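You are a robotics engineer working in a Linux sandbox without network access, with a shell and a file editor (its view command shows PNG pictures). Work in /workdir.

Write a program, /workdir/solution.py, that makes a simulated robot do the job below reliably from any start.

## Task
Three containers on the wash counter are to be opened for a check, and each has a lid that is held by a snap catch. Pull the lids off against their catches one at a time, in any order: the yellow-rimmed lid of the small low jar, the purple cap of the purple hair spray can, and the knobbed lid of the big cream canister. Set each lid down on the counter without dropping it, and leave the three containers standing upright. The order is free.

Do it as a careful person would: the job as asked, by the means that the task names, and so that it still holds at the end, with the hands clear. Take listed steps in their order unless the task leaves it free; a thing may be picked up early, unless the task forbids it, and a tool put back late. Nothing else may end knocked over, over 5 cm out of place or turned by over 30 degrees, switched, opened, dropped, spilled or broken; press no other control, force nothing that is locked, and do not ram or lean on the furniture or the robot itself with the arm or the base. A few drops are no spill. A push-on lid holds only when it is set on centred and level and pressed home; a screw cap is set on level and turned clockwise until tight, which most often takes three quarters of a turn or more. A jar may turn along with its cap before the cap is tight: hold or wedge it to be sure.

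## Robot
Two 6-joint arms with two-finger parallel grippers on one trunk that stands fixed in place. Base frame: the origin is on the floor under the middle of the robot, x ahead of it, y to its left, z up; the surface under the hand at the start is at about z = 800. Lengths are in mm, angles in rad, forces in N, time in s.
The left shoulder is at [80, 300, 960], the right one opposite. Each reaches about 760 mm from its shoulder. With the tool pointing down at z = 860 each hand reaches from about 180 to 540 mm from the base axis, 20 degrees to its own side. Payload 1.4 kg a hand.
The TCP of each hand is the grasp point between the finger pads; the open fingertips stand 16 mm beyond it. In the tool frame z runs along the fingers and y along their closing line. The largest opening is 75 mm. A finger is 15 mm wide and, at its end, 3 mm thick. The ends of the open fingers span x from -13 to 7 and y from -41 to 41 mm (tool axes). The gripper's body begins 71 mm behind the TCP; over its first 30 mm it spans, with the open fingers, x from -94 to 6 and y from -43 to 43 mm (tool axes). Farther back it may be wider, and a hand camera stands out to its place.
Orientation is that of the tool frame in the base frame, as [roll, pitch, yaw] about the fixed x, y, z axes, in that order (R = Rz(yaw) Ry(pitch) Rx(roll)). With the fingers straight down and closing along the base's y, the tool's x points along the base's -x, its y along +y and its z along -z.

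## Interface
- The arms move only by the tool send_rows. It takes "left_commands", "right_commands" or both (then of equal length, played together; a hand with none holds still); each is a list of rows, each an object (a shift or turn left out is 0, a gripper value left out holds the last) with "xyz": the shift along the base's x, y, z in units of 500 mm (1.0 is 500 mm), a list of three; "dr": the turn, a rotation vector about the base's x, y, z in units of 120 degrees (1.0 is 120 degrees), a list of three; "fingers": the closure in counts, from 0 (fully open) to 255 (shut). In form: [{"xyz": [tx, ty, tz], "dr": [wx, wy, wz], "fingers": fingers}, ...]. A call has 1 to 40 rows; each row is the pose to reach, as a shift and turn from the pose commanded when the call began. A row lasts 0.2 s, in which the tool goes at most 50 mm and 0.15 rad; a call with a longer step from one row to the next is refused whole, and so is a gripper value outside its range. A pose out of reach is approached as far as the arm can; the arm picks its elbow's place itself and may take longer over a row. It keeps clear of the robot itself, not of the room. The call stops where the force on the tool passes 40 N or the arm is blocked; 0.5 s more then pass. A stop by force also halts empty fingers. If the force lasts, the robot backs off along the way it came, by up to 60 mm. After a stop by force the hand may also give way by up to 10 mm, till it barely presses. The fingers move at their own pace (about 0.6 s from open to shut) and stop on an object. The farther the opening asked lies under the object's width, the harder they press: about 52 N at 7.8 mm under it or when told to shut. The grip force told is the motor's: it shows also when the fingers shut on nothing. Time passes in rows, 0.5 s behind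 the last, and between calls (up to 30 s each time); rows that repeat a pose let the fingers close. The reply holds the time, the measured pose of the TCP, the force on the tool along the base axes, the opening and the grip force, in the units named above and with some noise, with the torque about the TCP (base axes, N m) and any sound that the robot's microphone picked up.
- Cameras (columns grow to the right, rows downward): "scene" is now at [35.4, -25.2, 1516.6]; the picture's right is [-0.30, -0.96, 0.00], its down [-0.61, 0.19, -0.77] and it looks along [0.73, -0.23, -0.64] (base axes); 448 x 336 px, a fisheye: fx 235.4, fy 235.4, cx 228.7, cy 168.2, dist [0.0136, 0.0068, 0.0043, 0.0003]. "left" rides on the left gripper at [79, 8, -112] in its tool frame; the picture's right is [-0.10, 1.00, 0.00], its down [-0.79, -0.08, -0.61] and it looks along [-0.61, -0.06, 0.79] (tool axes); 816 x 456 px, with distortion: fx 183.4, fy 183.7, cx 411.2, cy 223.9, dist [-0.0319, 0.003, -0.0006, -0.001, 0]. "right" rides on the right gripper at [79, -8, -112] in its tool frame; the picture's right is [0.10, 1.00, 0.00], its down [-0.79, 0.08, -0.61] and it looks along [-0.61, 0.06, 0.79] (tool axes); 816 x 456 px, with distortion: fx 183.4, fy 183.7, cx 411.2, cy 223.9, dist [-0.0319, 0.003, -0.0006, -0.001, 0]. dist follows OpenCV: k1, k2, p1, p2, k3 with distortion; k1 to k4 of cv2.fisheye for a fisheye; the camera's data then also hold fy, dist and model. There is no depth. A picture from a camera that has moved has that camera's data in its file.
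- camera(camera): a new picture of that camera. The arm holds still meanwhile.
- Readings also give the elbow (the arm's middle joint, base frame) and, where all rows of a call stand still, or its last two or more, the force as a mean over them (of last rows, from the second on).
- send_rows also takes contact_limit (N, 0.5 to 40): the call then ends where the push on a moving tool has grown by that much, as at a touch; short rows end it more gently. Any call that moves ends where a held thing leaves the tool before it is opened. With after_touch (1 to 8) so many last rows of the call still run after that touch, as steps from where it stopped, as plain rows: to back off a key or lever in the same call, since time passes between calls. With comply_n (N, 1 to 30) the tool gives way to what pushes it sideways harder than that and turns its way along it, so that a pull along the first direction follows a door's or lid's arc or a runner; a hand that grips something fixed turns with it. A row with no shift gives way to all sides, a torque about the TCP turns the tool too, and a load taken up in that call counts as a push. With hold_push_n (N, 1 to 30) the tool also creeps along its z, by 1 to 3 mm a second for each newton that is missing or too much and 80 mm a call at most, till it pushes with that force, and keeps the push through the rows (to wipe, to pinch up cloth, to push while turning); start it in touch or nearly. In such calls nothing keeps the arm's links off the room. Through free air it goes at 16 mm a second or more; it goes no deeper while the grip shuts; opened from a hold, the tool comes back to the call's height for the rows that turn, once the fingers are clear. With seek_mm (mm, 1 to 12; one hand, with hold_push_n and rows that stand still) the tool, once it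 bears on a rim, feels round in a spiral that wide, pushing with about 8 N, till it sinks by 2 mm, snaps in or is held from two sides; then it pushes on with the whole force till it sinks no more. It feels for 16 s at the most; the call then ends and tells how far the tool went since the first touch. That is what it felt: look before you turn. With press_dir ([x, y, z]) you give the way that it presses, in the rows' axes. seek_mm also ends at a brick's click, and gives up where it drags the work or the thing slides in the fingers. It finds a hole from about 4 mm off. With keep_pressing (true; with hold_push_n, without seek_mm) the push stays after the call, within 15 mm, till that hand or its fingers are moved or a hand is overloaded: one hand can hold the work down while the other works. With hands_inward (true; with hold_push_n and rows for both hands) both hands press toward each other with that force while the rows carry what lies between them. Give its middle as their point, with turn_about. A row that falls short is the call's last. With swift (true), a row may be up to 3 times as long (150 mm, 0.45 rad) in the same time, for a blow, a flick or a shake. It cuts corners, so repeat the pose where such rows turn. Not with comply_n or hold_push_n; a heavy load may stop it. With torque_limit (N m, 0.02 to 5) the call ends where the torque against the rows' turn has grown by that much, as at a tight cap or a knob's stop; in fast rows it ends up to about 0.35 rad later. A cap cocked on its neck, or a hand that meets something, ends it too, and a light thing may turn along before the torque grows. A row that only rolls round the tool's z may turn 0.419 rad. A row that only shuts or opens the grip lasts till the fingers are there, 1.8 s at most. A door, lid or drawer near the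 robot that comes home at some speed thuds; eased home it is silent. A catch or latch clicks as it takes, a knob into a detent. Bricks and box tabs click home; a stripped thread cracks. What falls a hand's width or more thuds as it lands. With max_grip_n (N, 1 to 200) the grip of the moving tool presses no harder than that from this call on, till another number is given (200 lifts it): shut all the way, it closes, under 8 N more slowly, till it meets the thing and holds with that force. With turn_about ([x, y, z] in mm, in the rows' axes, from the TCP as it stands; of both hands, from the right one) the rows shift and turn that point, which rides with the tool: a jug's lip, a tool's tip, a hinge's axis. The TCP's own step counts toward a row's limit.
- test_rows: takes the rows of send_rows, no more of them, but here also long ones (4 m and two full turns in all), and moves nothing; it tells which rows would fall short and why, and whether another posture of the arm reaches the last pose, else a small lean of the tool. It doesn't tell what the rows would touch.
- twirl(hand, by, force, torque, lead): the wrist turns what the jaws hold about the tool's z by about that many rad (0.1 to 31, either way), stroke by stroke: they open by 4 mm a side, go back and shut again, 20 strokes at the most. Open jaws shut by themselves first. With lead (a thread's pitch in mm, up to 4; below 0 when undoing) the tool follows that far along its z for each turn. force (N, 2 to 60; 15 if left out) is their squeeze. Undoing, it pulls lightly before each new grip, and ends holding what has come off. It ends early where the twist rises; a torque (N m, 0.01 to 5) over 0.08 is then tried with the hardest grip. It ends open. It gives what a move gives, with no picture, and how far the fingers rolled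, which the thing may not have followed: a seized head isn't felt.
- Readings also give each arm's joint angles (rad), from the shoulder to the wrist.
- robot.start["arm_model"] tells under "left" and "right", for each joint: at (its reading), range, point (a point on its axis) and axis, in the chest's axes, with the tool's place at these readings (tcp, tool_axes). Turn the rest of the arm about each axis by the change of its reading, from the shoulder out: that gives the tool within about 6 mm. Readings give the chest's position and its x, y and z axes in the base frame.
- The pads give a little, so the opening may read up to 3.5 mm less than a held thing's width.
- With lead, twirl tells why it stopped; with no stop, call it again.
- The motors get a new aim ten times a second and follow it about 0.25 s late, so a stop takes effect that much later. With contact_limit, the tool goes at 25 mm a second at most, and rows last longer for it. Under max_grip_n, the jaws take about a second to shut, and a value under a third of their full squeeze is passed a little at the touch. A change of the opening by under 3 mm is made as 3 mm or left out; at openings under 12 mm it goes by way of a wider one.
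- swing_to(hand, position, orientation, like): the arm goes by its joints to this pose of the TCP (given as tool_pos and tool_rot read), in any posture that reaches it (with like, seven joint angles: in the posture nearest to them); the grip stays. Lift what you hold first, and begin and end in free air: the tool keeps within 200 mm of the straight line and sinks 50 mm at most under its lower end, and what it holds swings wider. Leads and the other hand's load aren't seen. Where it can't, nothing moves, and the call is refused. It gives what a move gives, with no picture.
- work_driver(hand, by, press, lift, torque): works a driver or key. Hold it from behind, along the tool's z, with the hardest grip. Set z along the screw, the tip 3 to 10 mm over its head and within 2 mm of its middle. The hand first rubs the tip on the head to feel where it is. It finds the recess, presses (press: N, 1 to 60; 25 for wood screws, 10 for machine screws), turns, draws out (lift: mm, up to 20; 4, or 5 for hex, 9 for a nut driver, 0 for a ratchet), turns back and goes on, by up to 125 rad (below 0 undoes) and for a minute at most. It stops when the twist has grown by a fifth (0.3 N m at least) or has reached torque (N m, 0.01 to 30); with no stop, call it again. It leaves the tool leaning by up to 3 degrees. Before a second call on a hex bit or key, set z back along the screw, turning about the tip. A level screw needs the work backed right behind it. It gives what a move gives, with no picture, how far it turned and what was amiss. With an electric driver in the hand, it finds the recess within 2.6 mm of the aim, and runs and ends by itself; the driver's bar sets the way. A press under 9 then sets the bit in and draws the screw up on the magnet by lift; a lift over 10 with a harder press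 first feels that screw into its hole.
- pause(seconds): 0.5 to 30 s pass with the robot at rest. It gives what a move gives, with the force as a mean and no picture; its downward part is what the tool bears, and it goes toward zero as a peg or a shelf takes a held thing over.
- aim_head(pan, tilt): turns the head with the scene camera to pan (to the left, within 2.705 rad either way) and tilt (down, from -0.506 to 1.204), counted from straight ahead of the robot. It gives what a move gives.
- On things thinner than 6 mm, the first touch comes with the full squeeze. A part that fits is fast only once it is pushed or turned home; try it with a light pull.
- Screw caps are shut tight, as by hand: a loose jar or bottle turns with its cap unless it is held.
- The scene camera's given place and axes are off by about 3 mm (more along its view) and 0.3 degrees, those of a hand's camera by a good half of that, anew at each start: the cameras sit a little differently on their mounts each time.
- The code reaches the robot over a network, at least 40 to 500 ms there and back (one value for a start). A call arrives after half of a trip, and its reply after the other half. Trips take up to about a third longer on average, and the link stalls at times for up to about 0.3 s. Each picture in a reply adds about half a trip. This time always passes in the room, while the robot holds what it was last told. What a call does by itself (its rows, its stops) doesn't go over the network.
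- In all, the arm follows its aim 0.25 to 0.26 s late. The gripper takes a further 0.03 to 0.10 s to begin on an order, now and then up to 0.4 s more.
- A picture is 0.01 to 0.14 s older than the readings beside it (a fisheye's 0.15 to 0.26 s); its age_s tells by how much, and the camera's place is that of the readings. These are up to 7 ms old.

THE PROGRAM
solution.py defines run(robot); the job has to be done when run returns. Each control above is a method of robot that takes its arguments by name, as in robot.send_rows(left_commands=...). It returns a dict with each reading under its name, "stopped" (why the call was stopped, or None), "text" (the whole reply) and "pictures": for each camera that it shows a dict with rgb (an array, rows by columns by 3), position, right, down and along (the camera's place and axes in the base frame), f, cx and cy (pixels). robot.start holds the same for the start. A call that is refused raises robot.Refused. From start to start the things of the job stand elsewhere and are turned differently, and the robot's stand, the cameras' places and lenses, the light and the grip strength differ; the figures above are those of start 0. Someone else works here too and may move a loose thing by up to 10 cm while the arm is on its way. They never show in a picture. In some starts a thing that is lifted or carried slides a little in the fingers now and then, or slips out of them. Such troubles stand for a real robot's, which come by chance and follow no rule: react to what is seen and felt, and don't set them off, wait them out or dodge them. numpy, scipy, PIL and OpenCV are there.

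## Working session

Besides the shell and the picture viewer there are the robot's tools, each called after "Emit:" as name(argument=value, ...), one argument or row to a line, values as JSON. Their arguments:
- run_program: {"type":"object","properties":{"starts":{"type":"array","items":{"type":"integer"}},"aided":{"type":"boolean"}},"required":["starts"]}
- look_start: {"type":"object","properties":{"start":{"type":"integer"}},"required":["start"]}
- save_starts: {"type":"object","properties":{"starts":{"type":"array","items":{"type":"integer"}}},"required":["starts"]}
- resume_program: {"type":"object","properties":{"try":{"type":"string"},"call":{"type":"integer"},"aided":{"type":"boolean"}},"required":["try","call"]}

Start 0 reads:
t: 0.0
left_tool_pos: [399.3, 297.5, 885.6]
left_tool_rot: [-3.136, 0.009, 3.133]
left_force: [0.4, -0.1, 0.7]
left_wrist_torque: [-0.01, -0.04, 0.05]
left_finger_gap: 75.0
left_grip_force: 0.1
left_joint angles: [0.005, 0.466, 0.0, 1.625, 1.042, 1.566, -0.003]
left_elbow: [197.8, 299.3, 1196.1]
right_tool_pos: [397.6, -299.6, 884.3]
right_tool_rot: [-3.137, 0.002, -3.133]
right_force: [0.6, 0.7, 0.2]
right_wrist_torque: [0.01, 0.03, -0.02]
right_finger_gap: 75.0
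right_grip_force: 0.1
right_joint angles: [0.005, 0.468, 0.0, 1.628, 1.044, 1.576, -0.005]
right_elbow: [199.0, -298.8, 1196.0]
chest position: [-0.1, 0.0, 960.1]
chest axes: [[1.0, 0.0, 0.0], [0.0, 1.0, 0.0], [0.0, 0.0, 1.0]]
head pan, tilt: [-0.3, 0.695]
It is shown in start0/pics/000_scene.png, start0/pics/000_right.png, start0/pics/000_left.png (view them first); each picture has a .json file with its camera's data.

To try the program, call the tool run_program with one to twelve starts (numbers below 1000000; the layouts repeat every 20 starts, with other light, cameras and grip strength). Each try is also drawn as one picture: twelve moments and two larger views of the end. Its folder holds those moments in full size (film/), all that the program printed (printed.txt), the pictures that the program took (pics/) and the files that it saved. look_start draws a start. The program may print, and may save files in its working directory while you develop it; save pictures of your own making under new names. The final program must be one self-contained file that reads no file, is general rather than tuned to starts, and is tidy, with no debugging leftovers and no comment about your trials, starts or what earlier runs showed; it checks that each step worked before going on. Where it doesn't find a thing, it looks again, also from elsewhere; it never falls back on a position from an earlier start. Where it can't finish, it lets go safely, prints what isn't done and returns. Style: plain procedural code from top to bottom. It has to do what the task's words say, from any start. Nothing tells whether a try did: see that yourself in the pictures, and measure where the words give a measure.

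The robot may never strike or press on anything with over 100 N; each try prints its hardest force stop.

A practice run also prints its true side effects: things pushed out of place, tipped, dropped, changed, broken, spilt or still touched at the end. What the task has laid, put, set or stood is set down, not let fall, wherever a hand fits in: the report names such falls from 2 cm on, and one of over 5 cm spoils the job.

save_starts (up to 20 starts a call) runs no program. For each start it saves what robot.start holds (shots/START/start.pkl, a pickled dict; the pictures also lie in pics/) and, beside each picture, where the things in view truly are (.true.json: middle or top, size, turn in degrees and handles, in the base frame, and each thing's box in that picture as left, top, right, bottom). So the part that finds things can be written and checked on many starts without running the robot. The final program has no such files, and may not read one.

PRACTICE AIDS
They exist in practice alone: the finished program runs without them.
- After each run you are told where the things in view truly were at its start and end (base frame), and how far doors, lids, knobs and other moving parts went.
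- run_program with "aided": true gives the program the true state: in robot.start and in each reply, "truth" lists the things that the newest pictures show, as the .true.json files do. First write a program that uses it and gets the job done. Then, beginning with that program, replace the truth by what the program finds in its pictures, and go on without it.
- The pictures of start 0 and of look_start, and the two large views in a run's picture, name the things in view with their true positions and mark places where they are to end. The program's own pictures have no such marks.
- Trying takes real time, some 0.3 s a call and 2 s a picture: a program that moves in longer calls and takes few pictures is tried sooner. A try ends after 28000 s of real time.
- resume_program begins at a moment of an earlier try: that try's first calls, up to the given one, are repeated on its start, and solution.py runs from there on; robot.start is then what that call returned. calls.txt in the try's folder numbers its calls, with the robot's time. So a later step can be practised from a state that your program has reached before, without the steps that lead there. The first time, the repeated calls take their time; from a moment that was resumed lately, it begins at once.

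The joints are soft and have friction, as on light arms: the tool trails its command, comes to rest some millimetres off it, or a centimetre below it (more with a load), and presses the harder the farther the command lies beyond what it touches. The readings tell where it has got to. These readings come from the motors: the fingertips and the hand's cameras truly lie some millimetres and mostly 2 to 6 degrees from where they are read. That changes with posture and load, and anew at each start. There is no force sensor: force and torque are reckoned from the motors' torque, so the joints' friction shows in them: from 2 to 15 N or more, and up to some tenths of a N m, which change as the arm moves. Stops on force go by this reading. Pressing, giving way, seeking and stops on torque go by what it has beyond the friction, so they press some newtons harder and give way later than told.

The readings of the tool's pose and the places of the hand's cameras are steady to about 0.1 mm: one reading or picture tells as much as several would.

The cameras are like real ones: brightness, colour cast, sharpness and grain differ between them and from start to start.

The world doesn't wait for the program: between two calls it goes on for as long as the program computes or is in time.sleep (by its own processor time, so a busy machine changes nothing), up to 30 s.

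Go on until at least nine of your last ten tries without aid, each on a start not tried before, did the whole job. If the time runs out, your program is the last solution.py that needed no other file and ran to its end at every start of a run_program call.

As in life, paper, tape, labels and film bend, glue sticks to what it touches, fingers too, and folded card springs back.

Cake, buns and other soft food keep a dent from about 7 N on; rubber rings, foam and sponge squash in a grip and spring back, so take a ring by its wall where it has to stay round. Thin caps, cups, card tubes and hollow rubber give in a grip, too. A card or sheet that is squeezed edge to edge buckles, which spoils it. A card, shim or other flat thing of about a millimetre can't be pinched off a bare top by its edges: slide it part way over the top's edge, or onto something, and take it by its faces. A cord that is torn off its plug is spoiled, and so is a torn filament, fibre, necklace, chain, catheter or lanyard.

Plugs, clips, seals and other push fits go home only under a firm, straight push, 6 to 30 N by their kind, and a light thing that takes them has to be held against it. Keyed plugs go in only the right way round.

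```bash
cd /workdir; ls -laR . | head -50; cat start0/pics/*.json; nproc; free -g; python3 -c "import sys, numpy, scipy, cv2, PIL; print(sys.version, numpy.__version__, scipy.__version__, cv2.__version__, PIL.__version__)"; pip list 2>/dev/null
```

```text
.:
total 16
drwxr-xr-x  4 agent agent 4096 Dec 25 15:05 .
drwxr-xr-x 22 root  root  4096 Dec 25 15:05 ..
drwxr-xr-x  2 agent agent 4096 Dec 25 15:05 pics
drwxr-xr-x  3 agent agent 4096 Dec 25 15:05 start0

./pics:
total 8
drwxr-xr-x 2 agent agent 4096 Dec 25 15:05 .
drwxr-xr-x 4 agent agent 4096 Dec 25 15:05 ..

./start0:
total 12
drwxr-xr-x 3 agent agent 4096 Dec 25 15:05 .
drwxr-xr-x 4 agent agent 4096 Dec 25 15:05 ..
drwxr-xr-x 2 agent agent 4096 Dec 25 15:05 pics

./start0/pics:
total 1052
drwxr-xr-x 2 agent agent   4096 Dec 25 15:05 .
drwxr-xr-x 3 agent agent   4096 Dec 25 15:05 ..
-rw-r--r-- 1 agent agent    271 Jan  1  1970 000_left.json
-rw-r--r-- 1 agent agent 471652 Jan  1  1970 000_left.png
-rw-r--r-- 1 agent agent    274 Jan  1  1970 000_right.json
-rw-r--r-- 1 agent agent 383130 Jan  1  1970 000_right.png
-rw-r--r-- 1 agent agent    271 Jan  1  1970 000_scene.json
-rw-r--r-- 1 agent agent 193093 Jan  1  1970 000_scene.png
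{"position": [318.8, 307.1, 998.0], "right": [0.1057, 0.9944, -0.0046], "down": [0.7799, -0.08, 0.6208], "along": [0.617, -0.0691, -0.784], "f": 183.4, "cx": 411.2, "cy": 223.9, "fy": 183.7, "dist": [-0.0319, 0.003, -0.0006, -0.001, 0], "model": "radial", "age_s": 0.054}{"position": [320.2, -306.1, 996.2], "right": [-0.1074, 0.9942, -0.006], "down": [0.7837, 0.0884, 0.6148], "along": [0.6118, 0.0613, -0.7887], "f": 183.4, "cx": 411.2, "cy": 223.9, "fy": 183.7, "dist": [-0.0319, 0.003, -0.0006, -0.001, 0], "model": "radial", "age_s": 0.031}{"position": [35.4, -25.2, 1516.6], "right": [-0.2963, -0.9551, 0.0], "down": [-0.6113, 0.1897, -0.7683], "along": [0.7338, -0.2277, -0.6401], "f": 235.4, "cx": 228.7, "cy": 168.2, "fy": 235.4, "dist": [0.0136, 0.0068, 0.0043, 0.0003], "model": "fisheye", "age_s": 0.242}2
               total        used        free      shared  buff/cache   available
Mem:               3           0           3           0           0           3
Swap:              0           0           0
3.13.15 (main, Aug  5 2026, 12:25:43) [GCC 15.3.0] 2.3.5 1.16.1 4.12.0 12.3.0
```

View /workdir/start0/pics/000_scene.png

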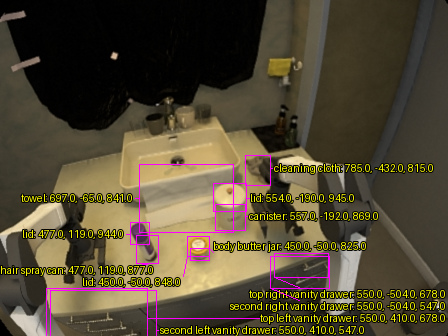

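View /workdir/start0/pics/000_right.png

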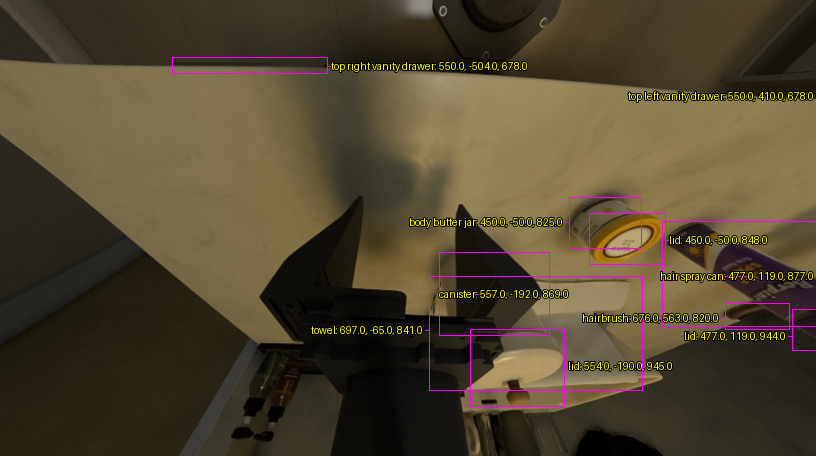

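View /workdir/start0/pics/000_left.png

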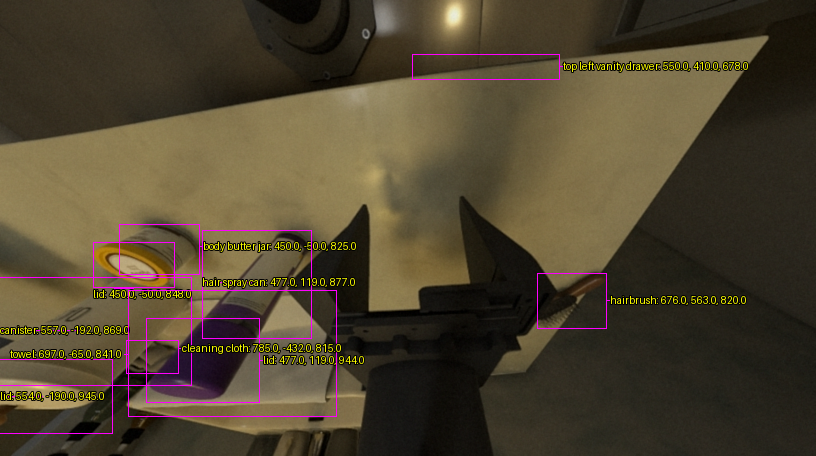

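Emit:
save_starts(
  starts=[0,1,2,3,4,5,6,7,8,9,10,11,12,13,14,15,16,17,18,19],
)

```text
shots/0: start.pkl, pics/000_scene.true.json, pics/000_right.true.json, pics/000_left.true.json
shots/1: start.pkl, pics/000_scene.true.json, pics/000_right.true.json, pics/000_left.true.json
shots/2: start.pkl, pics/000_scene.true.json, pics/000_right.true.json, pics/000_left.true.json
shots/3: start.pkl, pics/000_scene.true.json, pics/000_right.true.json, pics/000_left.true.json
shots/4: start.pkl, pics/000_scene.true.json, pics/000_right.true.json, pics/000_left.true.json
shots/5: start.pkl, pics/000_scene.true.json, pics/000_right.true.json, pics/000_left.true.json
shots/6: start.pkl, pics/000_scene.true.json, pics/000_right.true.json, pics/000_left.true.json
shots/7: start.pkl, pics/000_scene.true.json, pics/000_right.true.json, pics/000_left.true.json
shots/8: start.pkl, pics/000_scene.true.json, pics/000_right.true.json, pics/000_left.true.json
shots/9: start.pkl, pics/000_scene.true.json, pics/000_right.true.json, pics/000_left.true.json
shots/10: start.pkl, pics/000_scene.true.json, pics/000_right.true.json, pics/000_left.true.json
shots/11: start.pkl, pics/000_scene.true.json, pics/000_right.true.json, pics/000_left.true.json
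shots/12: start.pkl, pics/000_scene.true.json, pics/000_right.true.json, pics/000_left.true.json
shots/13: start.pkl, pics/000_scene.true.json, pics/000_right.true.json, pics/000_left.true.json
shots/14: start.pkl, pics/000_scene.true.json, pics/000_right.true.json, pics/000_left.true.json
shots/15: start.pkl, pics/000_scene.true.json, pics/000_right.true.json, pics/000_left.true.json
shots/16: start.pkl, pics/000_scene.true.json, pics/000_right.true.json, pics/000_left.true.json
shots/17: start.pkl, pics/000_scene.true.json, pics/000_right.true.json, pics/000_left.true.json
shots/18: start.pkl, pics/000_scene.true.json, pics/000_right.true.json, pics/000_left.true.json
shots/19: start.pkl, pics/000_scene.true.json, pics/000_right.true.json, pics/000_left.true.json
```

Emit:
look_start(
  start=1,
)

```text
t: 0.0
left_tool_pos: [399.4, 301.6, 885.8]
left_tool_rot: [3.134, 0.011, 3.138]
left_force: [0.1, 0.6, -0.5]
left_wrist_torque: [0.01, -0.04, -0.02]
left_finger_gap: 75.0
left_grip_force: 0.0
left_joint angles: [0.0, 0.464, 0.0, 1.625, 1.042, 1.578, -0.005]
left_elbow: [198.1, 300.1, 1196.1]
right_tool_pos: [398.2, -300.6, 884.4]
right_tool_rot: [3.136, 0.005, -3.14]
right_force: [-0.1, -0.5, 0.9]
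right_wrist_torque: [0.01, -0.01, 0.02]
right_finger_gap: 75.0
right_grip_force: 0.0
right_joint angles: [-0.003, 0.468, 0.0, 1.628, 1.042, 1.566, -0.005]
right_elbow: [198.8, -299.9, 1196.0]
chest position: [0.1, -0.1, 960.2]
chest axes: [[1.0, 0.0, 0.0], [0.0, 1.0, 0.0], [0.0, 0.0, 1.0]]
head pan, tilt: [-0.209, 0.642]
pictures: runs/002_start1/pics/000_scene.png, runs/002_start1/pics/000_right.png, runs/002_start1/pics/000_left.png
```

```bash
cd /workdir; ls shots/0 shots/0/pics; cat shots/0/pics/000_scene.true.json; echo; python3 -c "
import pickle
d=pickle.load(open('shots/0/start.pkl','rb'))
for k,v in d.items():
    if k=='pictures':
        for c,p in v.items(): print(c,{kk:(vv if kk!='rgb' else vv.shape) for kk,vv in p.items()})
    else: print(k,':',v)
"
```

```text
shots/0:
pics
start.pkl

shots/0/pics:
000_left.json
000_left.png
000_left.true.json
000_right.json
000_right.png
000_right.true.json
000_scene.json
000_scene.png
000_scene.true.json
{"time_s": 0.0, "things": [{"name": "body butter jar", "centre": [450.0, -50.0, 825.0], "size": [64.0, 64.0, 49.0], "yaw": -90.0, "tilt": 0, "foot_top_z": [800.0, 849.0], "box": [190, 248, 209, 260]}, {"name": "hair spray can", "centre": [477.0, 119.0, 877.0], "size": [48.0, 48.0, 154.0], "yaw": -12.0, "tilt": 0, "foot_top_z": [800.0, 954.0], "box": [136, 235, 158, 263]}, {"name": "canister", "centre": [557.0, -192.0, 869.0], "size": [106.0, 106.0, 135.0], "yaw": -91.0, "tilt": 2, "foot_top_z": [799.0, 940.0], "box": [215, 204, 245, 230]}, {"name": "lid", "centre": [554.0, -190.0, 945.0], "size": [112.0, 112.0, 44.0], "yaw": -91.0, "tilt": 2, "foot_top_z": [920.0, 970.0], "handles": [[554.0, -190.0, 962.0]], "box": [213, 183, 246, 211]}, {"name": "lid", "centre": [477.0, 119.0, 944.0], "size": [48.0, 48.0, 43.0], "yaw":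 -12.0, "tilt": 0, "foot_top_z": [923.0, 966.0], "box": [130, 222, 149, 244]}, {"name": "lid", "centre": [450.0, -50.0, 848.0], "size": [72.0, 72.0, 10.0], "yaw": -90.0, "tilt": 0, "foot_top_z": [843.0, 853.0], "box": [187, 236, 209, 256]}, {"name": "top left vanity drawer", "centre": [550.0, 410.0, 678.0], "handles": [[307.0, 410.0, 692.0]], "moves": "slides", "axis": [-1.0, 0.0, 0.0], "now": 0.0, "shut_open": [0.0, 465.0], "box": [46, 288, 147, 343]}, {"name": "top right vanity drawer", "centre": [550.0, -504.0, 678.0], "handles": [[307.0, -504.0, 692.0]], "moves": "slides", "axis": [-1.0, 0.0, 0.0], "now": 0.0, "shut_open": [0.0, 465.0], "box": [274, 253, 328, 277]}, {"name": "towel", "centre": [697.0, -65.0, 841.0], "corners": [[806.0, -245.0, 834.0], [806.0, 120.0, 832.0], [591.0, 117.0, 806.0], [584.0, -242.0, 814.0]], "top_z": 927.0, "own_corners": [[591.0, 117.0, 806.0], [584.0, -242.0, 814.0], [806.0, -245.0, 834.0], [806.0, 120.0, 832.0]], "lies_open": 0.45, "box": [139, 164, 233, 232]}, {"name": "second left vanity drawer", "centre": [550.0, 410.0, 547.0], "handles": [[307.0, 410.0, 561.0]], "moves": "slides", "axis": [-1.0, 0.0, 0.0], "now": 0.0, "shut_open": [0.0, 465.0], "box": [50, 290, 156, 348]}, {"name": "hairbrush", "centre": [676.0, 563.0, 820.0], "size": [159.0, 66.0, 40.0], "yaw": -42.0, "tilt": 3, "foot_top_z": [798.0, 842.0], "handles": [[640.0, 594.0, 809.0]]}, {"name": "cleaning cloth", "centre": [785.0, -432.0, 815.0], "corners": [[858.0, -364.0, 817.0], [699.0, -387.0, 804.0], [683.0, -457.0, 813.0], [858.0, -501.0, 805.0]], "top_z": 843.0, "own_corners": [[728.0, -424.0, 822.0], [812.0, -446.0, 834.0], [846.0, -363.0, 804.0], [765.0, -357.0, 813.0]], "lies_open": 0.41, "box": [245, 155, 270, 185]}, {"name": "second right vanity drawer", "centre":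 [550.0, -504.0, 547.0], "handles": [[307.0, -504.0, 561.0]], "moves": "slides", "axis": [-1.0, 0.0, 0.0], "now": 0.0, "shut_open": [0.0, 465.0], "box": [270, 256, 329, 288]}]}
stopped : None
text : t: 0.0
left_tool_pos: [399.3, 297.5, 885.6]
left_tool_rot: [-3.136, 0.009, 3.133]
left_force: [0.4, -0.1, 0.7]
left_wrist_torque: [-0.01, -0.04, 0.05]
left_finger_gap: 75.0
left_grip_force: 0.1
left_joint angles: [0.005, 0.466, 0.0, 1.625, 1.042, 1.566, -0.003]
left_elbow: [197.8, 299.3, 1196.1]
right_tool_pos: [397.6, -299.6, 884.3]
right_tool_rot: [-3.137, 0.002, -3.133]
right_force: [0.6, 0.7, 0.2]
right_wrist_torque: [0.01, 0.03, -0.02]
right_finger_gap: 75.0
right_grip_force: 0.1
right_joint angles: [0.005, 0.468, 0.0, 1.628, 1.044, 1.576, -0.005]
right_elbow: [199.0, -298.8, 1196.0]
chest position: [-0.1, 0.0, 960.1]
chest axes: [[1.0, 0.0, 0.0], [0.0, 1.0, 0.0], [0.0, 0.0, 1.0]]
head pan, tilt: [-0.3, 0.695]
t : 0.0
left_tool_pos : [399.3, 297.5, 885.6]
left_tool_rot : [-3.136, 0.009, 3.133]
left_force : [0.4, -0.1, 0.7]
left_wrist_torque : [-0.01, -0.04, 0.05]
left_finger_gap : 75.0
left_grip_force : 0.1
left_joint angles : [0.005, 0.466, 0.0, 1.625, 1.042, 1.566, -0.003]
left_elbow : [197.8, 299.3, 1196.1]
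right_tool_pos : [397.6, -299.6, 884.3]
right_tool_rot : [-3.137, 0.002, -3.133]
right_force : [0.6, 0.7, 0.2]
right_wrist_torque : [0.01, 0.03, -0.02]
right_finger_gap : 75.0
right_grip_force : 0.1
right_joint angles : [0.005, 0.468, 0.0, 1.628, 1.044, 1.576, -0.005]
right_elbow : [199.0, -298.8, 1196.0]
chest position : [-0.1, 0.0, 960.1]
chest axes : [[1.0, 0.0, 0.0], [0.0, 1.0, 0.0], [0.0, 0.0, 1.0]]
head pan, tilt : [-0.3, 0.695]
scene {'position': array([  35.4,  -25.2, 1516.6]), 'right': array([-0.2963, -0.9551,  0.    ]), 'down': array([-0.6113,  0.1897, -0.7683]), 'along': array([ 0.7338, -0.2277, -0.6401]), 'f': 235.4, 'cx': 228.7, 'cy': 168.2, 'fy': 235.4, 'dist': array([0.0136, 0.0068, 0.0043, 0.0003]), 'model': 'fisheye', 'age_s': 0.242, 'rgb': (336, 448, 3)}
right {'position': array([ 320.2, -306.1,  996.2]), 'right': array([-0.1074,  0.9942, -0.006 ]), 'down': array([0.7837, 0.0884, 0.6148]), 'along': array([ 0.6118,  0.0613, -0.7887]), 'f': 183.4, 'cx': 411.2, 'cy': 223.9, 'fy': 183.7, 'dist': array([-0.0319,  0.003 , -0.0006, -0.001 ,  0.    ]), 'model': 'radial', 'age_s': 0.031, 'rgb': (456, 816, 3)}
left {'position': array([318.8, 307.1, 998. ]), 'right': array([ 0.1057,  0.9944, -0.0046]), 'down': array([ 0.7799, -0.08  ,  0.6208]), 'along': array([ 0.617 , -0.0691, -0.784 ]), 'f': 183.4, 'cx': 411.2, 'cy': 223.9, 'fy': 183.7, 'dist': array([-0.0319,  0.003 , -0.0006, -0.001 ,  0.    ]), 'model': 'radial', 'age_s': 0.054, 'rgb': (456, 816, 3)}
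arm_model : {'left': {'at': [0.00524, 0.4653, 0.0, 1.62543, 1.04214, 1.56504, -0.00384], 'range': [[-2.58309, 3.01942], [-1.53589, 2.05949], [0.0, 0.0], [0.03491, 3.05433], [-1.53589, 1.53589], [0.03491, 3.10669], [-2.05949, 2.05949]], 'point': [[60.0, 300.0, -40.9], [80.0, 299.9, 0.0], [80.0, 299.9, 0.0], [198.4, 299.3, 235.9], [440.9, 298.0, 166.3], [481.0, 297.8, 92.7], [441.8, 297.8, 57.0]], 'axis': [[0.0, 0.0, -1.0], [0.0052, 1.0, 0.0], [0.0, 0.0, 0.0], [0.0052, 1.0, 0.0], [0.0052, 1.0, 0.0], [0.9999, -0.0052, 0.0088], [-0.0088, 0.0057, 0.9999]], 'slides': [False, False, False, False, False, False, False], 'tcp': [399.0, 297.5, -74.4], 'tool_axes': [[-0.9999, 0.009, -0.0089], [0.009, 0.9999, -0.0057], [0.0088, -0.0057, -0.9999]]}, 'right': {'at': [0.00436, 0.46757, 0.0, 1.62822, 1.04353, 1.57673, -0.00489], 'range': [[-2.58309, 3.01942], [-1.53589, 2.05949], [0.0, 0.0], [0.03491, 3.05433], [-1.53589, 1.53589], [0.03491, 3.10669], [-2.05949, 2.05949]], 'point': [[60.0, -300.0, -40.9], [80.0, -299.9, 0.0], [80.0, -299.9, 0.0], [199.0, -299.4, 235.7], [441.1, -298.3, 164.8], [480.7, -298.2, 90.9], [441.3, -298.5, 55.5]], 'axis': [[0.0, 0.0, 1.0], [-0.0044, 1.0, 0.0], [0.0, 0.0, 0.0], [-0.0044, 1.0, 0.0], [-0.0044, 1.0, 0.0], [-1.0, -0.0044, -0.0022], [0.0022, -0.0059, -1.0]], 'slides': [False, False, False, False, False, False, False], 'tcp': [397.6, -299.7, -75.6], 'tool_axes': [[-1.0, -0.0093, -0.0022], [-0.0093, 0.9999, -0.006], [0.0022, -0.0059, -1.0]]}}
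```

View /workdir/runs/002_start1/pics/000_scene.png

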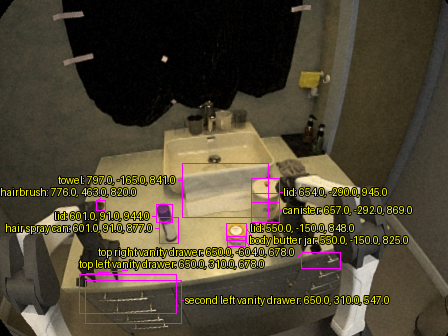

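```bash
cd /workdir; cat > tab.py <<'E'
import json,pickle,numpy as np,cv2
for s in range(20):
    d=pickle.load(open(f'shots/{s}/start.pkl','rb'))
    th={}
    for c in ['scene','left','right']:
        for t in json.load(open(f'shots/{s}/pics/000_{c}.true.json'))['things']:
            th[(t['name'],tuple(t['centre']))]=t
    print('---',s,d['head pan, tilt'],d['left_tool_pos'],d['right_tool_pos'],d['pictures']['scene']['f'],d['pictures']['left']['f'],d['pictures']['left']['rgb'].shape, d['chest position'])
    for k,t in sorted(th.items()):
        if 'drawer' in k[0] and not k[0].startswith('top left'): continue
        print('   ',t['name'],t['centre'],t.get('size'),t.get('yaw'),t.get('tilt'),t.get('foot_top_z'),t.get('handles',''),t.get('corners','') if t['name']=='towel' else '', t.get('axis',''))
ims=[pickle.load(open(f'shots/{s}/start.pkl','rb'))['pictures']['scene']['rgb'] for s in range(20)]
for k in range(2):
    rows=[np.hstack(ims[k*10+i*4:k*10+i*4+4]) for i in range(2)]
    rows.append(np.hstack(ims[k*10+8:k*10+10]+[ims[0]*0]*2))
    cv2.imwrite(f'tile{k}.png',np.vstack(rows)[:,:,::-1])
E
python3 tab.py
```

```text
--- 0 [-0.3, 0.695] [399.3, 297.5, 885.6] [397.6, -299.6, 884.3] 235.4 183.4 (456, 816, 3) [-0.1, 0.0, 960.1]
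    body butter jar [450.0, -50.0, 825.0] [64.0, 64.0, 49.0] -90.0 0 [800.0, 849.0]   
    canister [557.0, -192.0, 869.0] [106.0, 106.0, 135.0] -91.0 2 [799.0, 940.0]   
    cleaning cloth [785.0, -432.0, 815.0] None None None None   
    hair spray can [477.0, 119.0, 877.0] [48.0, 48.0, 154.0] -12.0 0 [800.0, 954.0]   
    hairbrush [676.0, 563.0, 820.0] [159.0, 66.0, 40.0] -42.0 3 [798.0, 842.0] [[640.0, 594.0, 809.0]]  
    lid [450.0, -50.0, 848.0] [72.0, 72.0, 10.0] -90.0 0 [843.0, 853.0]   
    lid [477.0, 119.0, 944.0] [48.0, 48.0, 43.0] -12.0 0 [923.0, 966.0]   
    lid [554.0, -190.0, 945.0] [112.0, 112.0, 44.0] -91.0 2 [920.0, 970.0] [[554.0, -190.0, 962.0]]  
    top left vanity drawer [550.0, 410.0, 678.0] None None None None [[307.0, 410.0, 692.0]]  [-1.0, 0.0, 0.0]
    towel [697.0, -65.0, 841.0] None None None None  [[806.0, -245.0, 834.0], [806.0, 120.0, 832.0], [591.0, 117.0, 806.0], [584.0, -242.0, 814.0]] 
--- 1 [-0.209, 0.642] [399.4, 301.6, 885.8] [398.2, -300.6, 884.4] 235.4 183.4 (456, 816, 3) [0.1, -0.1, 960.2]
    body butter jar [550.0, -150.0, 825.0] [64.0, 64.0, 49.0] -90.0 0 [800.0, 849.0]   
    canister [657.0, -292.0, 869.0] [106.0, 106.0, 135.0] -91.0 2 [799.0, 940.0]   
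    hair spray can [601.0, 91.0, 877.0] [48.0, 48.0, 154.0] 62.0 0 [800.0, 954.0]   
    hairbrush [776.0, 463.0, 820.0] [159.0, 66.0, 40.0] -42.0 3 [798.0, 842.0] [[740.0, 494.0, 809.0]]  
    lid [550.0, -150.0, 848.0] [72.0, 72.0, 10.0] -90.0 0 [843.0, 853.0]   
    lid [601.0, 91.0, 944.0] [48.0, 48.0, 43.0] 62.0 0 [923.0, 966.0]   
    lid [654.0, -290.0, 945.0] [112.0, 112.0, 44.0] -91.0 2 [920.0, 970.0] [[654.0, -290.0, 962.0]]  
    top left vanity drawer [650.0, 310.0, 678.0] None None None None [[407.0, 310.0, 692.0]]  [-1.0, 0.0, 0.0]
    towel [797.0, -165.0, 841.0] None None None None  [[906.0, -345.0, 834.0], [906.0, 20.0, 832.0], [691.0, 17.0, 806.0], [684.0, -342.0, 814.0]] 
--- 2 [-0.171, 1.082] [394.6, 298.6, 888.6] [307.5, -299.6, 884.3] 235.4 183.4 (456, 816, 3) [0.1, -0.0, 959.8]
    body butter jar [400.0, -100.0, 825.0] [64.0, 64.0, 49.0] -90.0 0 [800.0, 849.0]   
    canister [507.0, -242.0, 869.0] [106.0, 106.0, 135.0] -91.0 2 [799.0, 940.0]   
    hair spray can [483.0, 157.0, 877.0] [48.0, 48.0, 154.0] -46.0 0 [800.0, 954.0]   
    hairbrush [626.0, 513.0, 820.0] [159.0, 66.0, 40.0] -42.0 3 [798.0, 842.0] [[590.0, 544.0, 809.0]]  
    lid [400.0, -100.0, 848.0] [72.0, 72.0, 10.0] -90.0 0 [843.0, 853.0]   
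    lid [483.0, 157.0, 944.0] [48.0, 48.0, 43.0] -46.0 0 [923.0, 966.0]   
    lid [504.0, -240.0, 945.0] [112.0, 112.0, 44.0] -91.0 2 [920.0, 970.0] [[504.0, -240.0, 962.0]]  
    top left vanity drawer [500.0, 360.0, 678.0] None None None None [[257.0, 360.0, 692.0]]  [-1.0, 0.0, 0.0]
    towel [647.0, -115.0, 841.0] None None None None  [[756.0, -295.0, 834.0], [756.0, 70.0, 832.0], [541.0, 67.0, 806.0], [534.0, -292.0, 814.0]] 
--- 3 [0.077, 0.967] [306.4, 302.3, 884.5] [395.7, -299.3, 884.2] 235.4 183.4 (456, 816, 3) [0.1, -0.1, 960.0]
    body butter jar [450.0, 0.0, 825.0] [64.0, 64.0, 49.0] -90.0 0 [800.0, 849.0]   
    canister [557.0, -142.0, 869.0] [106.0, 106.0, 135.0] -91.0 2 [799.0, 940.0]   
    cleaning cloth [785.0, -382.0, 815.0] None None None None   
    hair spray can [470.0, 256.0, 877.0] [48.0, 48.0, 154.0] 45.0 0 [800.0, 954.0]   
    lid [450.0, 0.0, 848.0] [72.0, 72.0, 10.0] -90.0 0 [843.0, 853.0]   
    lid [470.0, 256.0, 944.0] [48.0, 48.0, 43.0] 45.0 0 [923.0, 966.0]   
    lid [554.0, -140.0, 945.0] [112.0, 112.0, 44.0] -91.0 2 [920.0, 970.0] [[554.0, -140.0, 962.0]]  
    top left vanity drawer [550.0, 460.0, 678.0] None None None None [[307.0, 460.0, 692.0]]  [-1.0, 0.0, 0.0]
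    towel [697.0, -15.0, 841.0] None None None None  [[806.0, -195.0, 834.0], [806.0, 170.0, 832.0], [591.0, 167.0, 806.0], [584.0, -192.0, 814.0]] 
--- 4 [0.005, 0.672] [393.4, 300.6, 885.7] [303.1, -299.6, 884.9] 235.4 183.4 (456, 816, 3) [0.1, -0.1, 960.1]
    body butter jar [400.0, -100.0, 825.0] [64.0, 64.0, 49.0] -90.0 0 [800.0, 849.0]   
    canister [507.0, -242.0, 869.0] [106.0, 106.0, 135.0] -91.0 2 [799.0, 940.0]   
    hair spray can [425.0, 20.0, 877.0] [48.0, 48.0, 154.0] -71.0 0 [800.0, 954.0]   
    hairbrush [626.0, 513.0, 820.0] [159.0, 66.0, 40.0] -42.0 3 [798.0, 842.0] [[590.0, 544.0, 809.0]]  
    lid [400.0, -100.0, 848.0] [72.0, 72.0, 10.0] -90.0 0 [843.0, 853.0]   
    lid [425.0, 20.0, 944.0] [48.0, 48.0, 43.0] -71.0 0 [923.0, 966.0]   
    lid [504.0, -240.0, 945.0] [112.0, 112.0, 44.0] -91.0 2 [920.0, 970.0] [[504.0, -240.0, 962.0]]  
    top left vanity drawer [500.0, 360.0, 678.0] None None None None [[257.0, 360.0, 692.0]]  [-1.0, 0.0, 0.0]
    towel [647.0, -115.0, 841.0] None None None None  [[756.0, -295.0, 834.0], [756.0, 70.0, 832.0], [541.0, 67.0, 806.0], [534.0, -292.0, 814.0]] 
--- 5 [0.271, 0.73] [393.1, 300.8, 890.4] [396.5, -303.0, 884.1] 235.4 183.4 (456, 816, 3) [0.2, -0.0, 960.0]
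    body butter jar [450.0, 50.0, 825.0] [64.0, 64.0, 49.0] -90.0 0 [800.0, 849.0]   
    canister [557.0, -92.0, 869.0] [106.0, 106.0, 135.0] -91.0 2 [799.0, 940.0]   
    cleaning cloth [785.0, -332.0, 815.0] None None None None   
    hair spray can [496.0, 202.0, 877.0] [48.0, 48.0, 154.0] 69.0 0 [800.0, 954.0]   
    lid [450.0, 50.0, 848.0] [72.0, 72.0, 10.0] -90.0 0 [843.0, 853.0]   
    lid [496.0, 202.0, 944.0] [48.0, 48.0, 43.0] 69.0 0 [923.0, 966.0]   
    lid [554.0, -90.0, 945.0] [112.0, 112.0, 44.0] -91.0 2 [920.0, 970.0] [[554.0, -90.0, 962.0]]  
    top left vanity drawer [550.0, 510.0, 678.0] None None None None [[307.0, 510.0, 692.0]]  [-1.0, 0.0, 0.0]
    towel [697.0, 35.0, 841.0] None None None None  [[806.0, -145.0, 834.0], [806.0, 220.0, 832.0], [591.0, 217.0, 806.0], [584.0, -142.0, 814.0]] 
--- 6 [-0.419, 1.04] [397.1, 299.3, 885.5] [398.1, -300.0, 884.9] 235.4 183.4 (456, 816, 3) [0.0, -0.0, 959.9]
    body butter jar [500.0, -100.0, 825.0] [64.0, 64.0, 49.0] -90.0 0 [800.0, 849.0]   
    canister [607.0, -242.0, 869.0] [106.0, 106.0, 135.0] -91.0 2 [799.0, 940.0]   
    hair spray can [580.0, 184.0, 877.0] [48.0, 48.0, 154.0] 6.0 0 [800.0, 954.0]   
    hairbrush [726.0, 513.0, 820.0] [159.0, 66.0, 40.0] -42.0 3 [798.0, 842.0] [[690.0, 544.0, 809.0]]  
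    lid [500.0, -100.0, 848.0] [72.0, 72.0, 10.0] -90.0 0 [843.0, 853.0]   
    lid [580.0, 184.0, 944.0] [48.0, 48.0, 43.0] 6.0 0 [923.0, 966.0]   
    lid [604.0, -240.0, 945.0] [112.0, 112.0, 44.0] -91.0 2 [920.0, 970.0] [[604.0, -240.0, 962.0]]  
    top left vanity drawer [600.0, 360.0, 678.0] None None None None [[357.0, 360.0, 692.0]]  [-1.0, 0.0, 0.0]
    towel [747.0, -115.0, 841.0] None None None None  [[856.0, -295.0, 834.0], [856.0, 70.0, 832.0], [641.0, 67.0, 806.0], [634.0, -292.0, 814.0]] 
--- 7 [-0.202, 1.11] [397.3, 300.8, 885.9] [397.1, -299.4, 884.7] 235.4 183.4 (456, 816, 3) [0.1, -0.1, 959.9]
    body butter jar [550.0, -100.0, 825.0] [64.0, 64.0, 49.0] -90.0 0 [800.0, 849.0]   
    canister [657.0, -242.0, 869.0] [106.0, 106.0, 135.0] -91.0 2 [799.0, 940.0]   
    hair spray can [604.0, 76.0, 877.0] [48.0, 48.0, 154.0] -127.0 0 [800.0, 954.0]   
    hairbrush [776.0, 513.0, 820.0] [159.0, 66.0, 40.0] -42.0 3 [798.0, 842.0] [[740.0, 544.0, 809.0]]  
    lid [550.0, -100.0, 848.0] [72.0, 72.0, 10.0] -90.0 0 [843.0, 853.0]   
    lid [604.0, 76.0, 944.0] [48.0, 48.0, 43.0] -127.0 0 [923.0, 966.0]   
    lid [654.0, -240.0, 945.0] [112.0, 112.0, 44.0] -91.0 2 [920.0, 970.0] [[654.0, -240.0, 962.0]]  
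    top left vanity drawer [650.0, 360.0, 678.0] None None None None [[407.0, 360.0, 692.0]]  [-1.0, 0.0, 0.0]
    towel [797.0, -115.0, 841.0] None None None None  [[906.0, -295.0, 834.0], [906.0, 70.0, 832.0], [691.0, 67.0, 806.0], [684.0, -292.0, 814.0]] 
--- 8 [-0.572, 1.035] [397.2, 303.1, 885.4] [396.5, -300.5, 884.6] 235.4 183.4 (456, 816, 3) [0.0, -0.0, 960.0]
    body butter jar [450.0, -50.0, 825.0] [64.0, 64.0, 49.0] -90.0 0 [800.0, 849.0]   
    canister [557.0, -192.0, 869.0] [106.0, 106.0, 135.0] -91.0 2 [799.0, 940.0]   
    cleaning cloth [785.0, -432.0, 815.0] None None None None   
    hair spray can [520.0, 67.0, 877.0] [48.0, 48.0, 154.0] 150.0 0 [800.0, 954.0]   
    hairbrush [676.0, 563.0, 820.0] [159.0, 66.0, 40.0] -42.0 3 [798.0, 842.0] [[640.0, 594.0, 809.0]]  
    lid [450.0, -50.0, 848.0] [72.0, 72.0, 10.0] -90.0 0 [843.0, 853.0]   
    lid [520.0, 67.0, 944.0] [48.0, 48.0, 43.0] 150.0 0 [923.0, 966.0]   
    lid [554.0, -190.0, 945.0] [112.0, 112.0, 44.0] -91.0 2 [920.0, 970.0] [[554.0, -190.0, 962.0]]  
    top left vanity drawer [550.0, 410.0, 678.0] None None None None [[307.0, 410.0, 692.0]]  [-1.0, 0.0, 0.0]
    towel [697.0, -65.0, 841.0] None None None None  [[806.0, -245.0, 834.0], [806.0, 120.0, 832.0], [591.0, 117.0, 806.0], [584.0, -242.0, 814.0]] 
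--- 9 [-0.257, 0.867] [304.8, 298.5, 884.3] [395.7, -299.1, 884.2] 235.4 183.4 (456, 816, 3) [0.0, 0.1, 959.8]
    body butter jar [400.0, 0.0, 825.0] [64.0, 64.0, 49.0] -90.0 0 [800.0, 849.0]   
    canister [507.0, -142.0, 869.0] [106.0, 106.0, 135.0] -91.0 2 [799.0, 940.0]   
    cleaning cloth [735.0, -382.0, 815.0] None None None None   
    hair spray can [460.0, 251.0, 877.0] [48.0, 48.0, 154.0] 117.0 0 [800.0, 954.0]   
    lid [400.0, 0.0, 848.0] [72.0, 72.0, 10.0] -90.0 0 [843.0, 853.0]   
    lid [460.0, 251.0, 944.0] [48.0, 48.0, 43.0] 117.0 0 [923.0, 966.0]   
    lid [504.0, -140.0, 945.0] [112.0, 112.0, 44.0] -91.0 2 [920.0, 970.0] [[504.0, -140.0, 962.0]]  
    top left vanity drawer [500.0, 460.0, 678.0] None None None None [[257.0, 460.0, 692.0]]  [-1.0, 0.0, 0.0]
    towel [647.0, -15.0, 841.0] None None None None  [[756.0, -195.0, 834.0], [756.0, 170.0, 832.0], [541.0, 167.0, 806.0], [534.0, -192.0, 814.0]] 
--- 10 [-0.124, 0.969] [397.7, 303.2, 886.6] [398.5, -300.5, 884.6] 235.4 183.4 (456, 816, 3) [-0.2, -0.1, 959.9]
    body butter jar [450.0, -50.0, 825.0] [64.0, 64.0, 49.0] -90.0 0 [800.0, 849.0]   
    canister [557.0, -192.0, 869.0] [106.0, 106.0, 135.0] -91.0 2 [799.0, 940.0]   
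    cleaning cloth [785.0, -432.0, 815.0] None None None None   
    hair spray can [512.0, 97.0, 877.0] [48.0, 48.0, 154.0] -45.0 0 [800.0, 954.0]   
    hairbrush [676.0, 563.0, 820.0] [159.0, 66.0, 40.0] -42.0 3 [798.0, 842.0] [[640.0, 594.0, 809.0]]  
    lid [450.0, -50.0, 848.0] [72.0, 72.0, 10.0] -90.0 0 [843.0, 853.0]   
    lid [512.0, 97.0, 944.0] [48.0, 48.0, 43.0] -45.0 0 [923.0, 966.0]   
    lid [554.0, -190.0, 945.0] [112.0, 112.0, 44.0] -91.0 2 [920.0, 970.0] [[554.0, -190.0, 962.0]]  
    top left vanity drawer [550.0, 410.0, 678.0] None None None None [[307.0, 410.0, 692.0]]  [-1.0, 0.0, 0.0]
    towel [697.0, -65.0, 841.0] None None None None  [[806.0, -245.0, 834.0], [806.0, 120.0, 832.0], [591.0, 117.0, 806.0], [584.0, -242.0, 814.0]] 
--- 11 [-0.417, 0.901] [397.4, 299.2, 885.5] [396.2, -300.4, 884.7] 235.4 183.4 (456, 816, 3) [0.2, 0.0, 960.0]
    body butter jar [450.0, -150.0, 825.0] [64.0, 64.0, 49.0] -90.0 0 [800.0, 849.0]   
    canister [557.0, -292.0, 869.0] [106.0, 106.0, 135.0] -91.0 2 [799.0, 940.0]   
    hair spray can [521.0, 10.0, 877.0] [48.0, 48.0, 154.0] -13.0 0 [800.0, 954.0]   
    hairbrush [676.0, 463.0, 820.0] [159.0, 66.0, 40.0] -42.0 3 [798.0, 842.0] [[640.0, 494.0, 809.0]]  
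    lid [450.0, -150.0, 848.0] [72.0, 72.0, 10.0] -90.0 0 [843.0, 853.0]   
    lid [521.0, 10.0, 944.0] [48.0, 48.0, 43.0] -13.0 0 [923.0, 966.0]   
    lid [554.0, -290.0, 945.0] [112.0, 112.0, 44.0] -91.0 2 [920.0, 970.0] [[554.0, -290.0, 962.0]]  
    top left vanity drawer [550.0, 310.0, 678.0] None None None None [[307.0, 310.0, 692.0]]  [-1.0, 0.0, 0.0]
    towel [697.0, -165.0, 841.0] None None None None  [[806.0, -345.0, 834.0], [806.0, 20.0, 832.0], [591.0, 17.0, 806.0], [584.0, -342.0, 814.0]] 
--- 12 [-0.047, 0.693] [395.0, 300.6, 888.9] [305.7, -297.9, 884.4] 235.4 183.4 (456, 816, 3) [0.1, 0.0, 960.0]
    body butter jar [350.0, -150.0, 825.0] [64.0, 64.0, 49.0] -90.0 0 [800.0, 849.0]   
    canister [457.0, -292.0, 869.0] [106.0, 106.0, 135.0] -91.0 2 [799.0, 940.0]   
    hair spray can [402.0, 29.0, 877.0] [48.0, 48.0, 154.0] 126.0 0 [800.0, 954.0]   
    hairbrush [576.0, 463.0, 820.0] [159.0, 66.0, 40.0] -42.0 3 [798.0, 842.0] [[540.0, 494.0, 809.0]]  
    lid [350.0, -150.0, 848.0] [72.0, 72.0, 10.0] -90.0 0 [843.0, 853.0]   
    lid [402.0, 29.0, 944.0] [48.0, 48.0, 43.0] 126.0 0 [923.0, 966.0]   
    lid [454.0, -290.0, 945.0] [112.0, 112.0, 44.0] -91.0 2 [920.0, 970.0] [[454.0, -290.0, 962.0]]  
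    top left vanity drawer [450.0, 310.0, 678.0] None None None None [[207.0, 310.0, 692.0]]  [-1.0, 0.0, 0.0]
    towel [597.0, -165.0, 841.0] None None None None  [[706.0, -345.0, 834.0], [706.0, 20.0, 832.0], [491.0, 17.0, 806.0], [484.0, -342.0, 814.0]] 
--- 13 [-0.305, 0.834] [397.2, 298.5, 885.7] [397.3, -302.7, 884.4] 235.4 183.4 (456, 816, 3) [0.0, 0.1, 960.2]
    body butter jar [500.0, -50.0, 825.0] [64.0, 64.0, 49.0] -90.0 0 [800.0, 849.0]   
    canister [607.0, -192.0, 869.0] [106.0, 106.0, 135.0] -91.0 2 [799.0, 940.0]   
    hair spray can [526.0, 202.0, 877.0] [48.0, 48.0, 154.0] -59.0 0 [800.0, 954.0]   
    hairbrush [726.0, 563.0, 820.0] [159.0, 66.0, 40.0] -42.0 3 [798.0, 842.0] [[690.0, 594.0, 809.0]]  
    lid [500.0, -50.0, 848.0] [72.0, 72.0, 10.0] -90.0 0 [843.0, 853.0]   
    lid [526.0, 202.0, 944.0] [48.0, 48.0, 43.0] -59.0 0 [923.0, 966.0]   
    lid [604.0, -190.0, 945.0] [112.0, 112.0, 44.0] -91.0 2 [920.0, 970.0] [[604.0, -190.0, 962.0]]  
    top left vanity drawer [600.0, 410.0, 678.0] None None None None [[357.0, 410.0, 692.0]]  [-1.0, 0.0, 0.0]
    towel [747.0, -65.0, 841.0] None None None None  [[856.0, -245.0, 834.0], [856.0, 120.0, 832.0], [641.0, 117.0, 806.0], [634.0, -242.0, 814.0]] 
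--- 14 [-0.363, 0.869] [399.0, 299.5, 885.7] [299.8, -244.5, 884.7] 235.4 183.4 (456, 816, 3) [0.0, 0.0, 959.9]
    body butter jar [350.0, -100.0, 825.0] [64.0, 64.0, 49.0] -90.0 0 [800.0, 849.0]   
    canister [457.0, -242.0, 869.0] [106.0, 106.0, 135.0] -91.0 2 [799.0, 940.0]   
    hair spray can [423.0, 26.0, 877.0] [48.0, 48.0, 154.0] 166.0 0 [800.0, 954.0]   
    hairbrush [576.0, 513.0, 820.0] [159.0, 66.0, 40.0] -42.0 3 [798.0, 842.0] [[540.0, 544.0, 809.0]]  
    lid [350.0, -100.0, 848.0] [72.0, 72.0, 10.0] -90.0 0 [843.0, 853.0]   
    lid [423.0, 26.0, 944.0] [48.0, 48.0, 43.0] 166.0 0 [923.0, 966.0]   
    lid [454.0, -240.0, 945.0] [112.0, 112.0, 44.0] -91.0 2 [920.0, 970.0] [[454.0, -240.0, 962.0]]  
    top left vanity drawer [450.0, 360.0, 678.0] None None None None [[207.0, 360.0, 692.0]]  [-1.0, 0.0, 0.0]
    towel [597.0, -115.0, 841.0] None None None None  [[706.0, -295.0, 834.0], [706.0, 70.0, 832.0], [491.0, 67.0, 806.0], [484.0, -292.0, 814.0]] 
--- 15 [-0.372, 1.201] [393.0, 298.5, 889.6] [397.8, -299.3, 884.8] 235.4 183.4 (456, 816, 3) [-0.0, -0.1, 959.9]
    body butter jar [500.0, -50.0, 825.0] [64.0, 64.0, 49.0] -90.0 0 [800.0, 849.0]   
    canister [607.0, -192.0, 869.0] [106.0, 106.0, 135.0] -91.0 2 [799.0, 940.0]   
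    hair spray can [524.0, 108.0, 877.0] [48.0, 48.0, 154.0] -51.0 0 [800.0, 954.0]   
    hairbrush [726.0, 563.0, 820.0] [159.0, 66.0, 40.0] -42.0 3 [798.0, 842.0] [[690.0, 594.0, 809.0]]  
    lid [500.0, -50.0, 848.0] [72.0, 72.0, 10.0] -90.0 0 [843.0, 853.0]   
    lid [524.0, 108.0, 944.0] [48.0, 48.0, 43.0] -51.0 0 [923.0, 966.0]   
    lid [604.0, -190.0, 945.0] [112.0, 112.0, 44.0] -91.0 2 [920.0, 970.0] [[604.0, -190.0, 962.0]]  
    top left vanity drawer [600.0, 410.0, 678.0] None None None None [[357.0, 410.0, 692.0]]  [-1.0, 0.0, 0.0]
    towel [747.0, -65.0, 841.0] None None None None  [[856.0, -245.0, 834.0], [856.0, 120.0, 832.0], [641.0, 117.0, 806.0], [634.0, -242.0, 814.0]] 
--- 16 [0.061, 0.754] [306.7, 300.1, 885.3] [399.5, -299.2, 884.6] 235.4 183.4 (456, 816, 3) [0.1, 0.1, 959.9]
    body butter jar [450.0, -50.0, 825.0] [64.0, 64.0, 49.0] -90.0 0 [800.0, 849.0]   
    canister [557.0, -192.0, 869.0] [106.0, 106.0, 135.0] -91.0 2 [799.0, 940.0]   
    cleaning cloth [785.0, -432.0, 815.0] None None None None   
    hair spray can [478.0, 264.0, 877.0] [48.0, 48.0, 154.0] -31.0 0 [800.0, 954.0]   
    lid [450.0, -50.0, 848.0] [72.0, 72.0, 10.0] -90.0 0 [843.0, 853.0]   
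    lid [478.0, 264.0, 944.0] [48.0, 48.0, 43.0] -31.0 0 [923.0, 966.0]   
    lid [554.0, -190.0, 945.0] [112.0, 112.0, 44.0] -91.0 2 [920.0, 970.0] [[554.0, -190.0, 962.0]]  
    top left vanity drawer [550.0, 410.0, 678.0] None None None None [[307.0, 410.0, 692.0]]  [-1.0, 0.0, 0.0]
    towel [697.0, -65.0, 841.0] None None None None  [[806.0, -245.0, 834.0], [806.0, 120.0, 832.0], [591.0, 117.0, 806.0], [584.0, -242.0, 814.0]] 
--- 17 [0.309, 0.607] [399.7, 298.0, 885.7] [398.4, -300.0, 884.6] 235.4 183.4 (456, 816, 3) [-0.0, 0.1, 960.0]
    body butter jar [500.0, 0.0, 825.0] [64.0, 64.0, 49.0] -90.0 0 [800.0, 849.0]   
    canister [607.0, -142.0, 869.0] [106.0, 106.0, 135.0] -91.0 2 [799.0, 940.0]   
    hair spray can [551.0, 224.0, 877.0] [48.0, 48.0, 154.0] 102.0 0 [800.0, 954.0]   
    lid [500.0, 0.0, 848.0] [72.0, 72.0, 10.0] -90.0 0 [843.0, 853.0]   
    lid [551.0, 224.0, 944.0] [48.0, 48.0, 43.0] 102.0 0 [923.0, 966.0]   
    lid [604.0, -140.0, 945.0] [112.0, 112.0, 44.0] -91.0 2 [920.0, 970.0] [[604.0, -140.0, 962.0]]  
    top left vanity drawer [600.0, 460.0, 678.0] None None None None [[357.0, 460.0, 692.0]]  [-1.0, 0.0, 0.0]
--- 18 [-0.562, 0.714] [397.3, 302.7, 884.7] [305.7, -298.2, 883.9] 235.4 183.4 (456, 816, 3) [0.0, 0.1, 960.0]
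    body butter jar [400.0, -150.0, 825.0] [64.0, 64.0, 49.0] -90.0 0 [800.0, 849.0]   
    canister [507.0, -292.0, 869.0] [106.0, 106.0, 135.0] -91.0 2 [799.0, 940.0]   
    hair spray can [445.0, -22.0, 877.0] [48.0, 48.0, 154.0] 20.0 0 [800.0, 954.0]   
    hairbrush [626.0, 463.0, 820.0] [159.0, 66.0, 40.0] -42.0 3 [798.0, 842.0] [[590.0, 494.0, 809.0]]  
    lid [400.0, -150.0, 848.0] [72.0, 72.0, 10.0] -90.0 0 [843.0, 853.0]   
    lid [445.0, -22.0, 944.0] [48.0, 48.0, 43.0] 20.0 0 [923.0, 966.0]   
    lid [504.0, -290.0, 945.0] [112.0, 112.0, 44.0] -91.0 2 [920.0, 970.0] [[504.0, -290.0, 962.0]]  
    top left vanity drawer [500.0, 310.0, 678.0] None None None None [[257.0, 310.0, 692.0]]  [-1.0, 0.0, 0.0]
    towel [647.0, -165.0, 841.0] None None None None  [[756.0, -345.0, 834.0], [756.0, 20.0, 832.0], [541.0, 17.0, 806.0], [534.0, -342.0, 814.0]] 
--- 19 [0.065, 0.675] [397.6, 300.6, 885.5] [398.9, -299.7, 884.7] 235.4 183.4 (456, 816, 3) [-0.2, 0.0, 959.9]
    body butter jar [400.0, 0.0, 825.0] [64.0, 64.0, 49.0] -90.0 0 [800.0, 849.0]   
    canister [507.0, -142.0, 869.0] [106.0, 106.0, 135.0] -91.0 2 [799.0, 940.0]   
    cleaning cloth [735.0, -382.0, 815.0] None None None None   
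    hair spray can [432.0, 123.0, 877.0] [48.0, 48.0, 154.0] -59.0 0 [800.0, 954.0]   
    hairbrush [626.0, 613.0, 820.0] [159.0, 66.0, 40.0] -42.0 3 [798.0, 842.0] [[590.0, 644.0, 809.0]]  
    lid [400.0, 0.0, 848.0] [72.0, 72.0, 10.0] -90.0 0 [843.0, 853.0]   
    lid [432.0, 123.0, 944.0] [48.0, 48.0, 43.0] -59.0 0 [923.0, 966.0]   
    lid [504.0, -140.0, 945.0] [112.0, 112.0, 44.0] -91.0 2 [920.0, 970.0] [[504.0, -140.0, 962.0]]  
    top left vanity drawer [500.0, 460.0, 678.0] None None None None [[257.0, 460.0, 692.0]]  [-1.0, 0.0, 0.0]
    towel [647.0, -15.0, 841.0] None None None None  [[756.0, -195.0, 834.0], [756.0, 170.0, 832.0], [541.0, 167.0, 806.0], [534.0, -192.0, 814.0]] 
```

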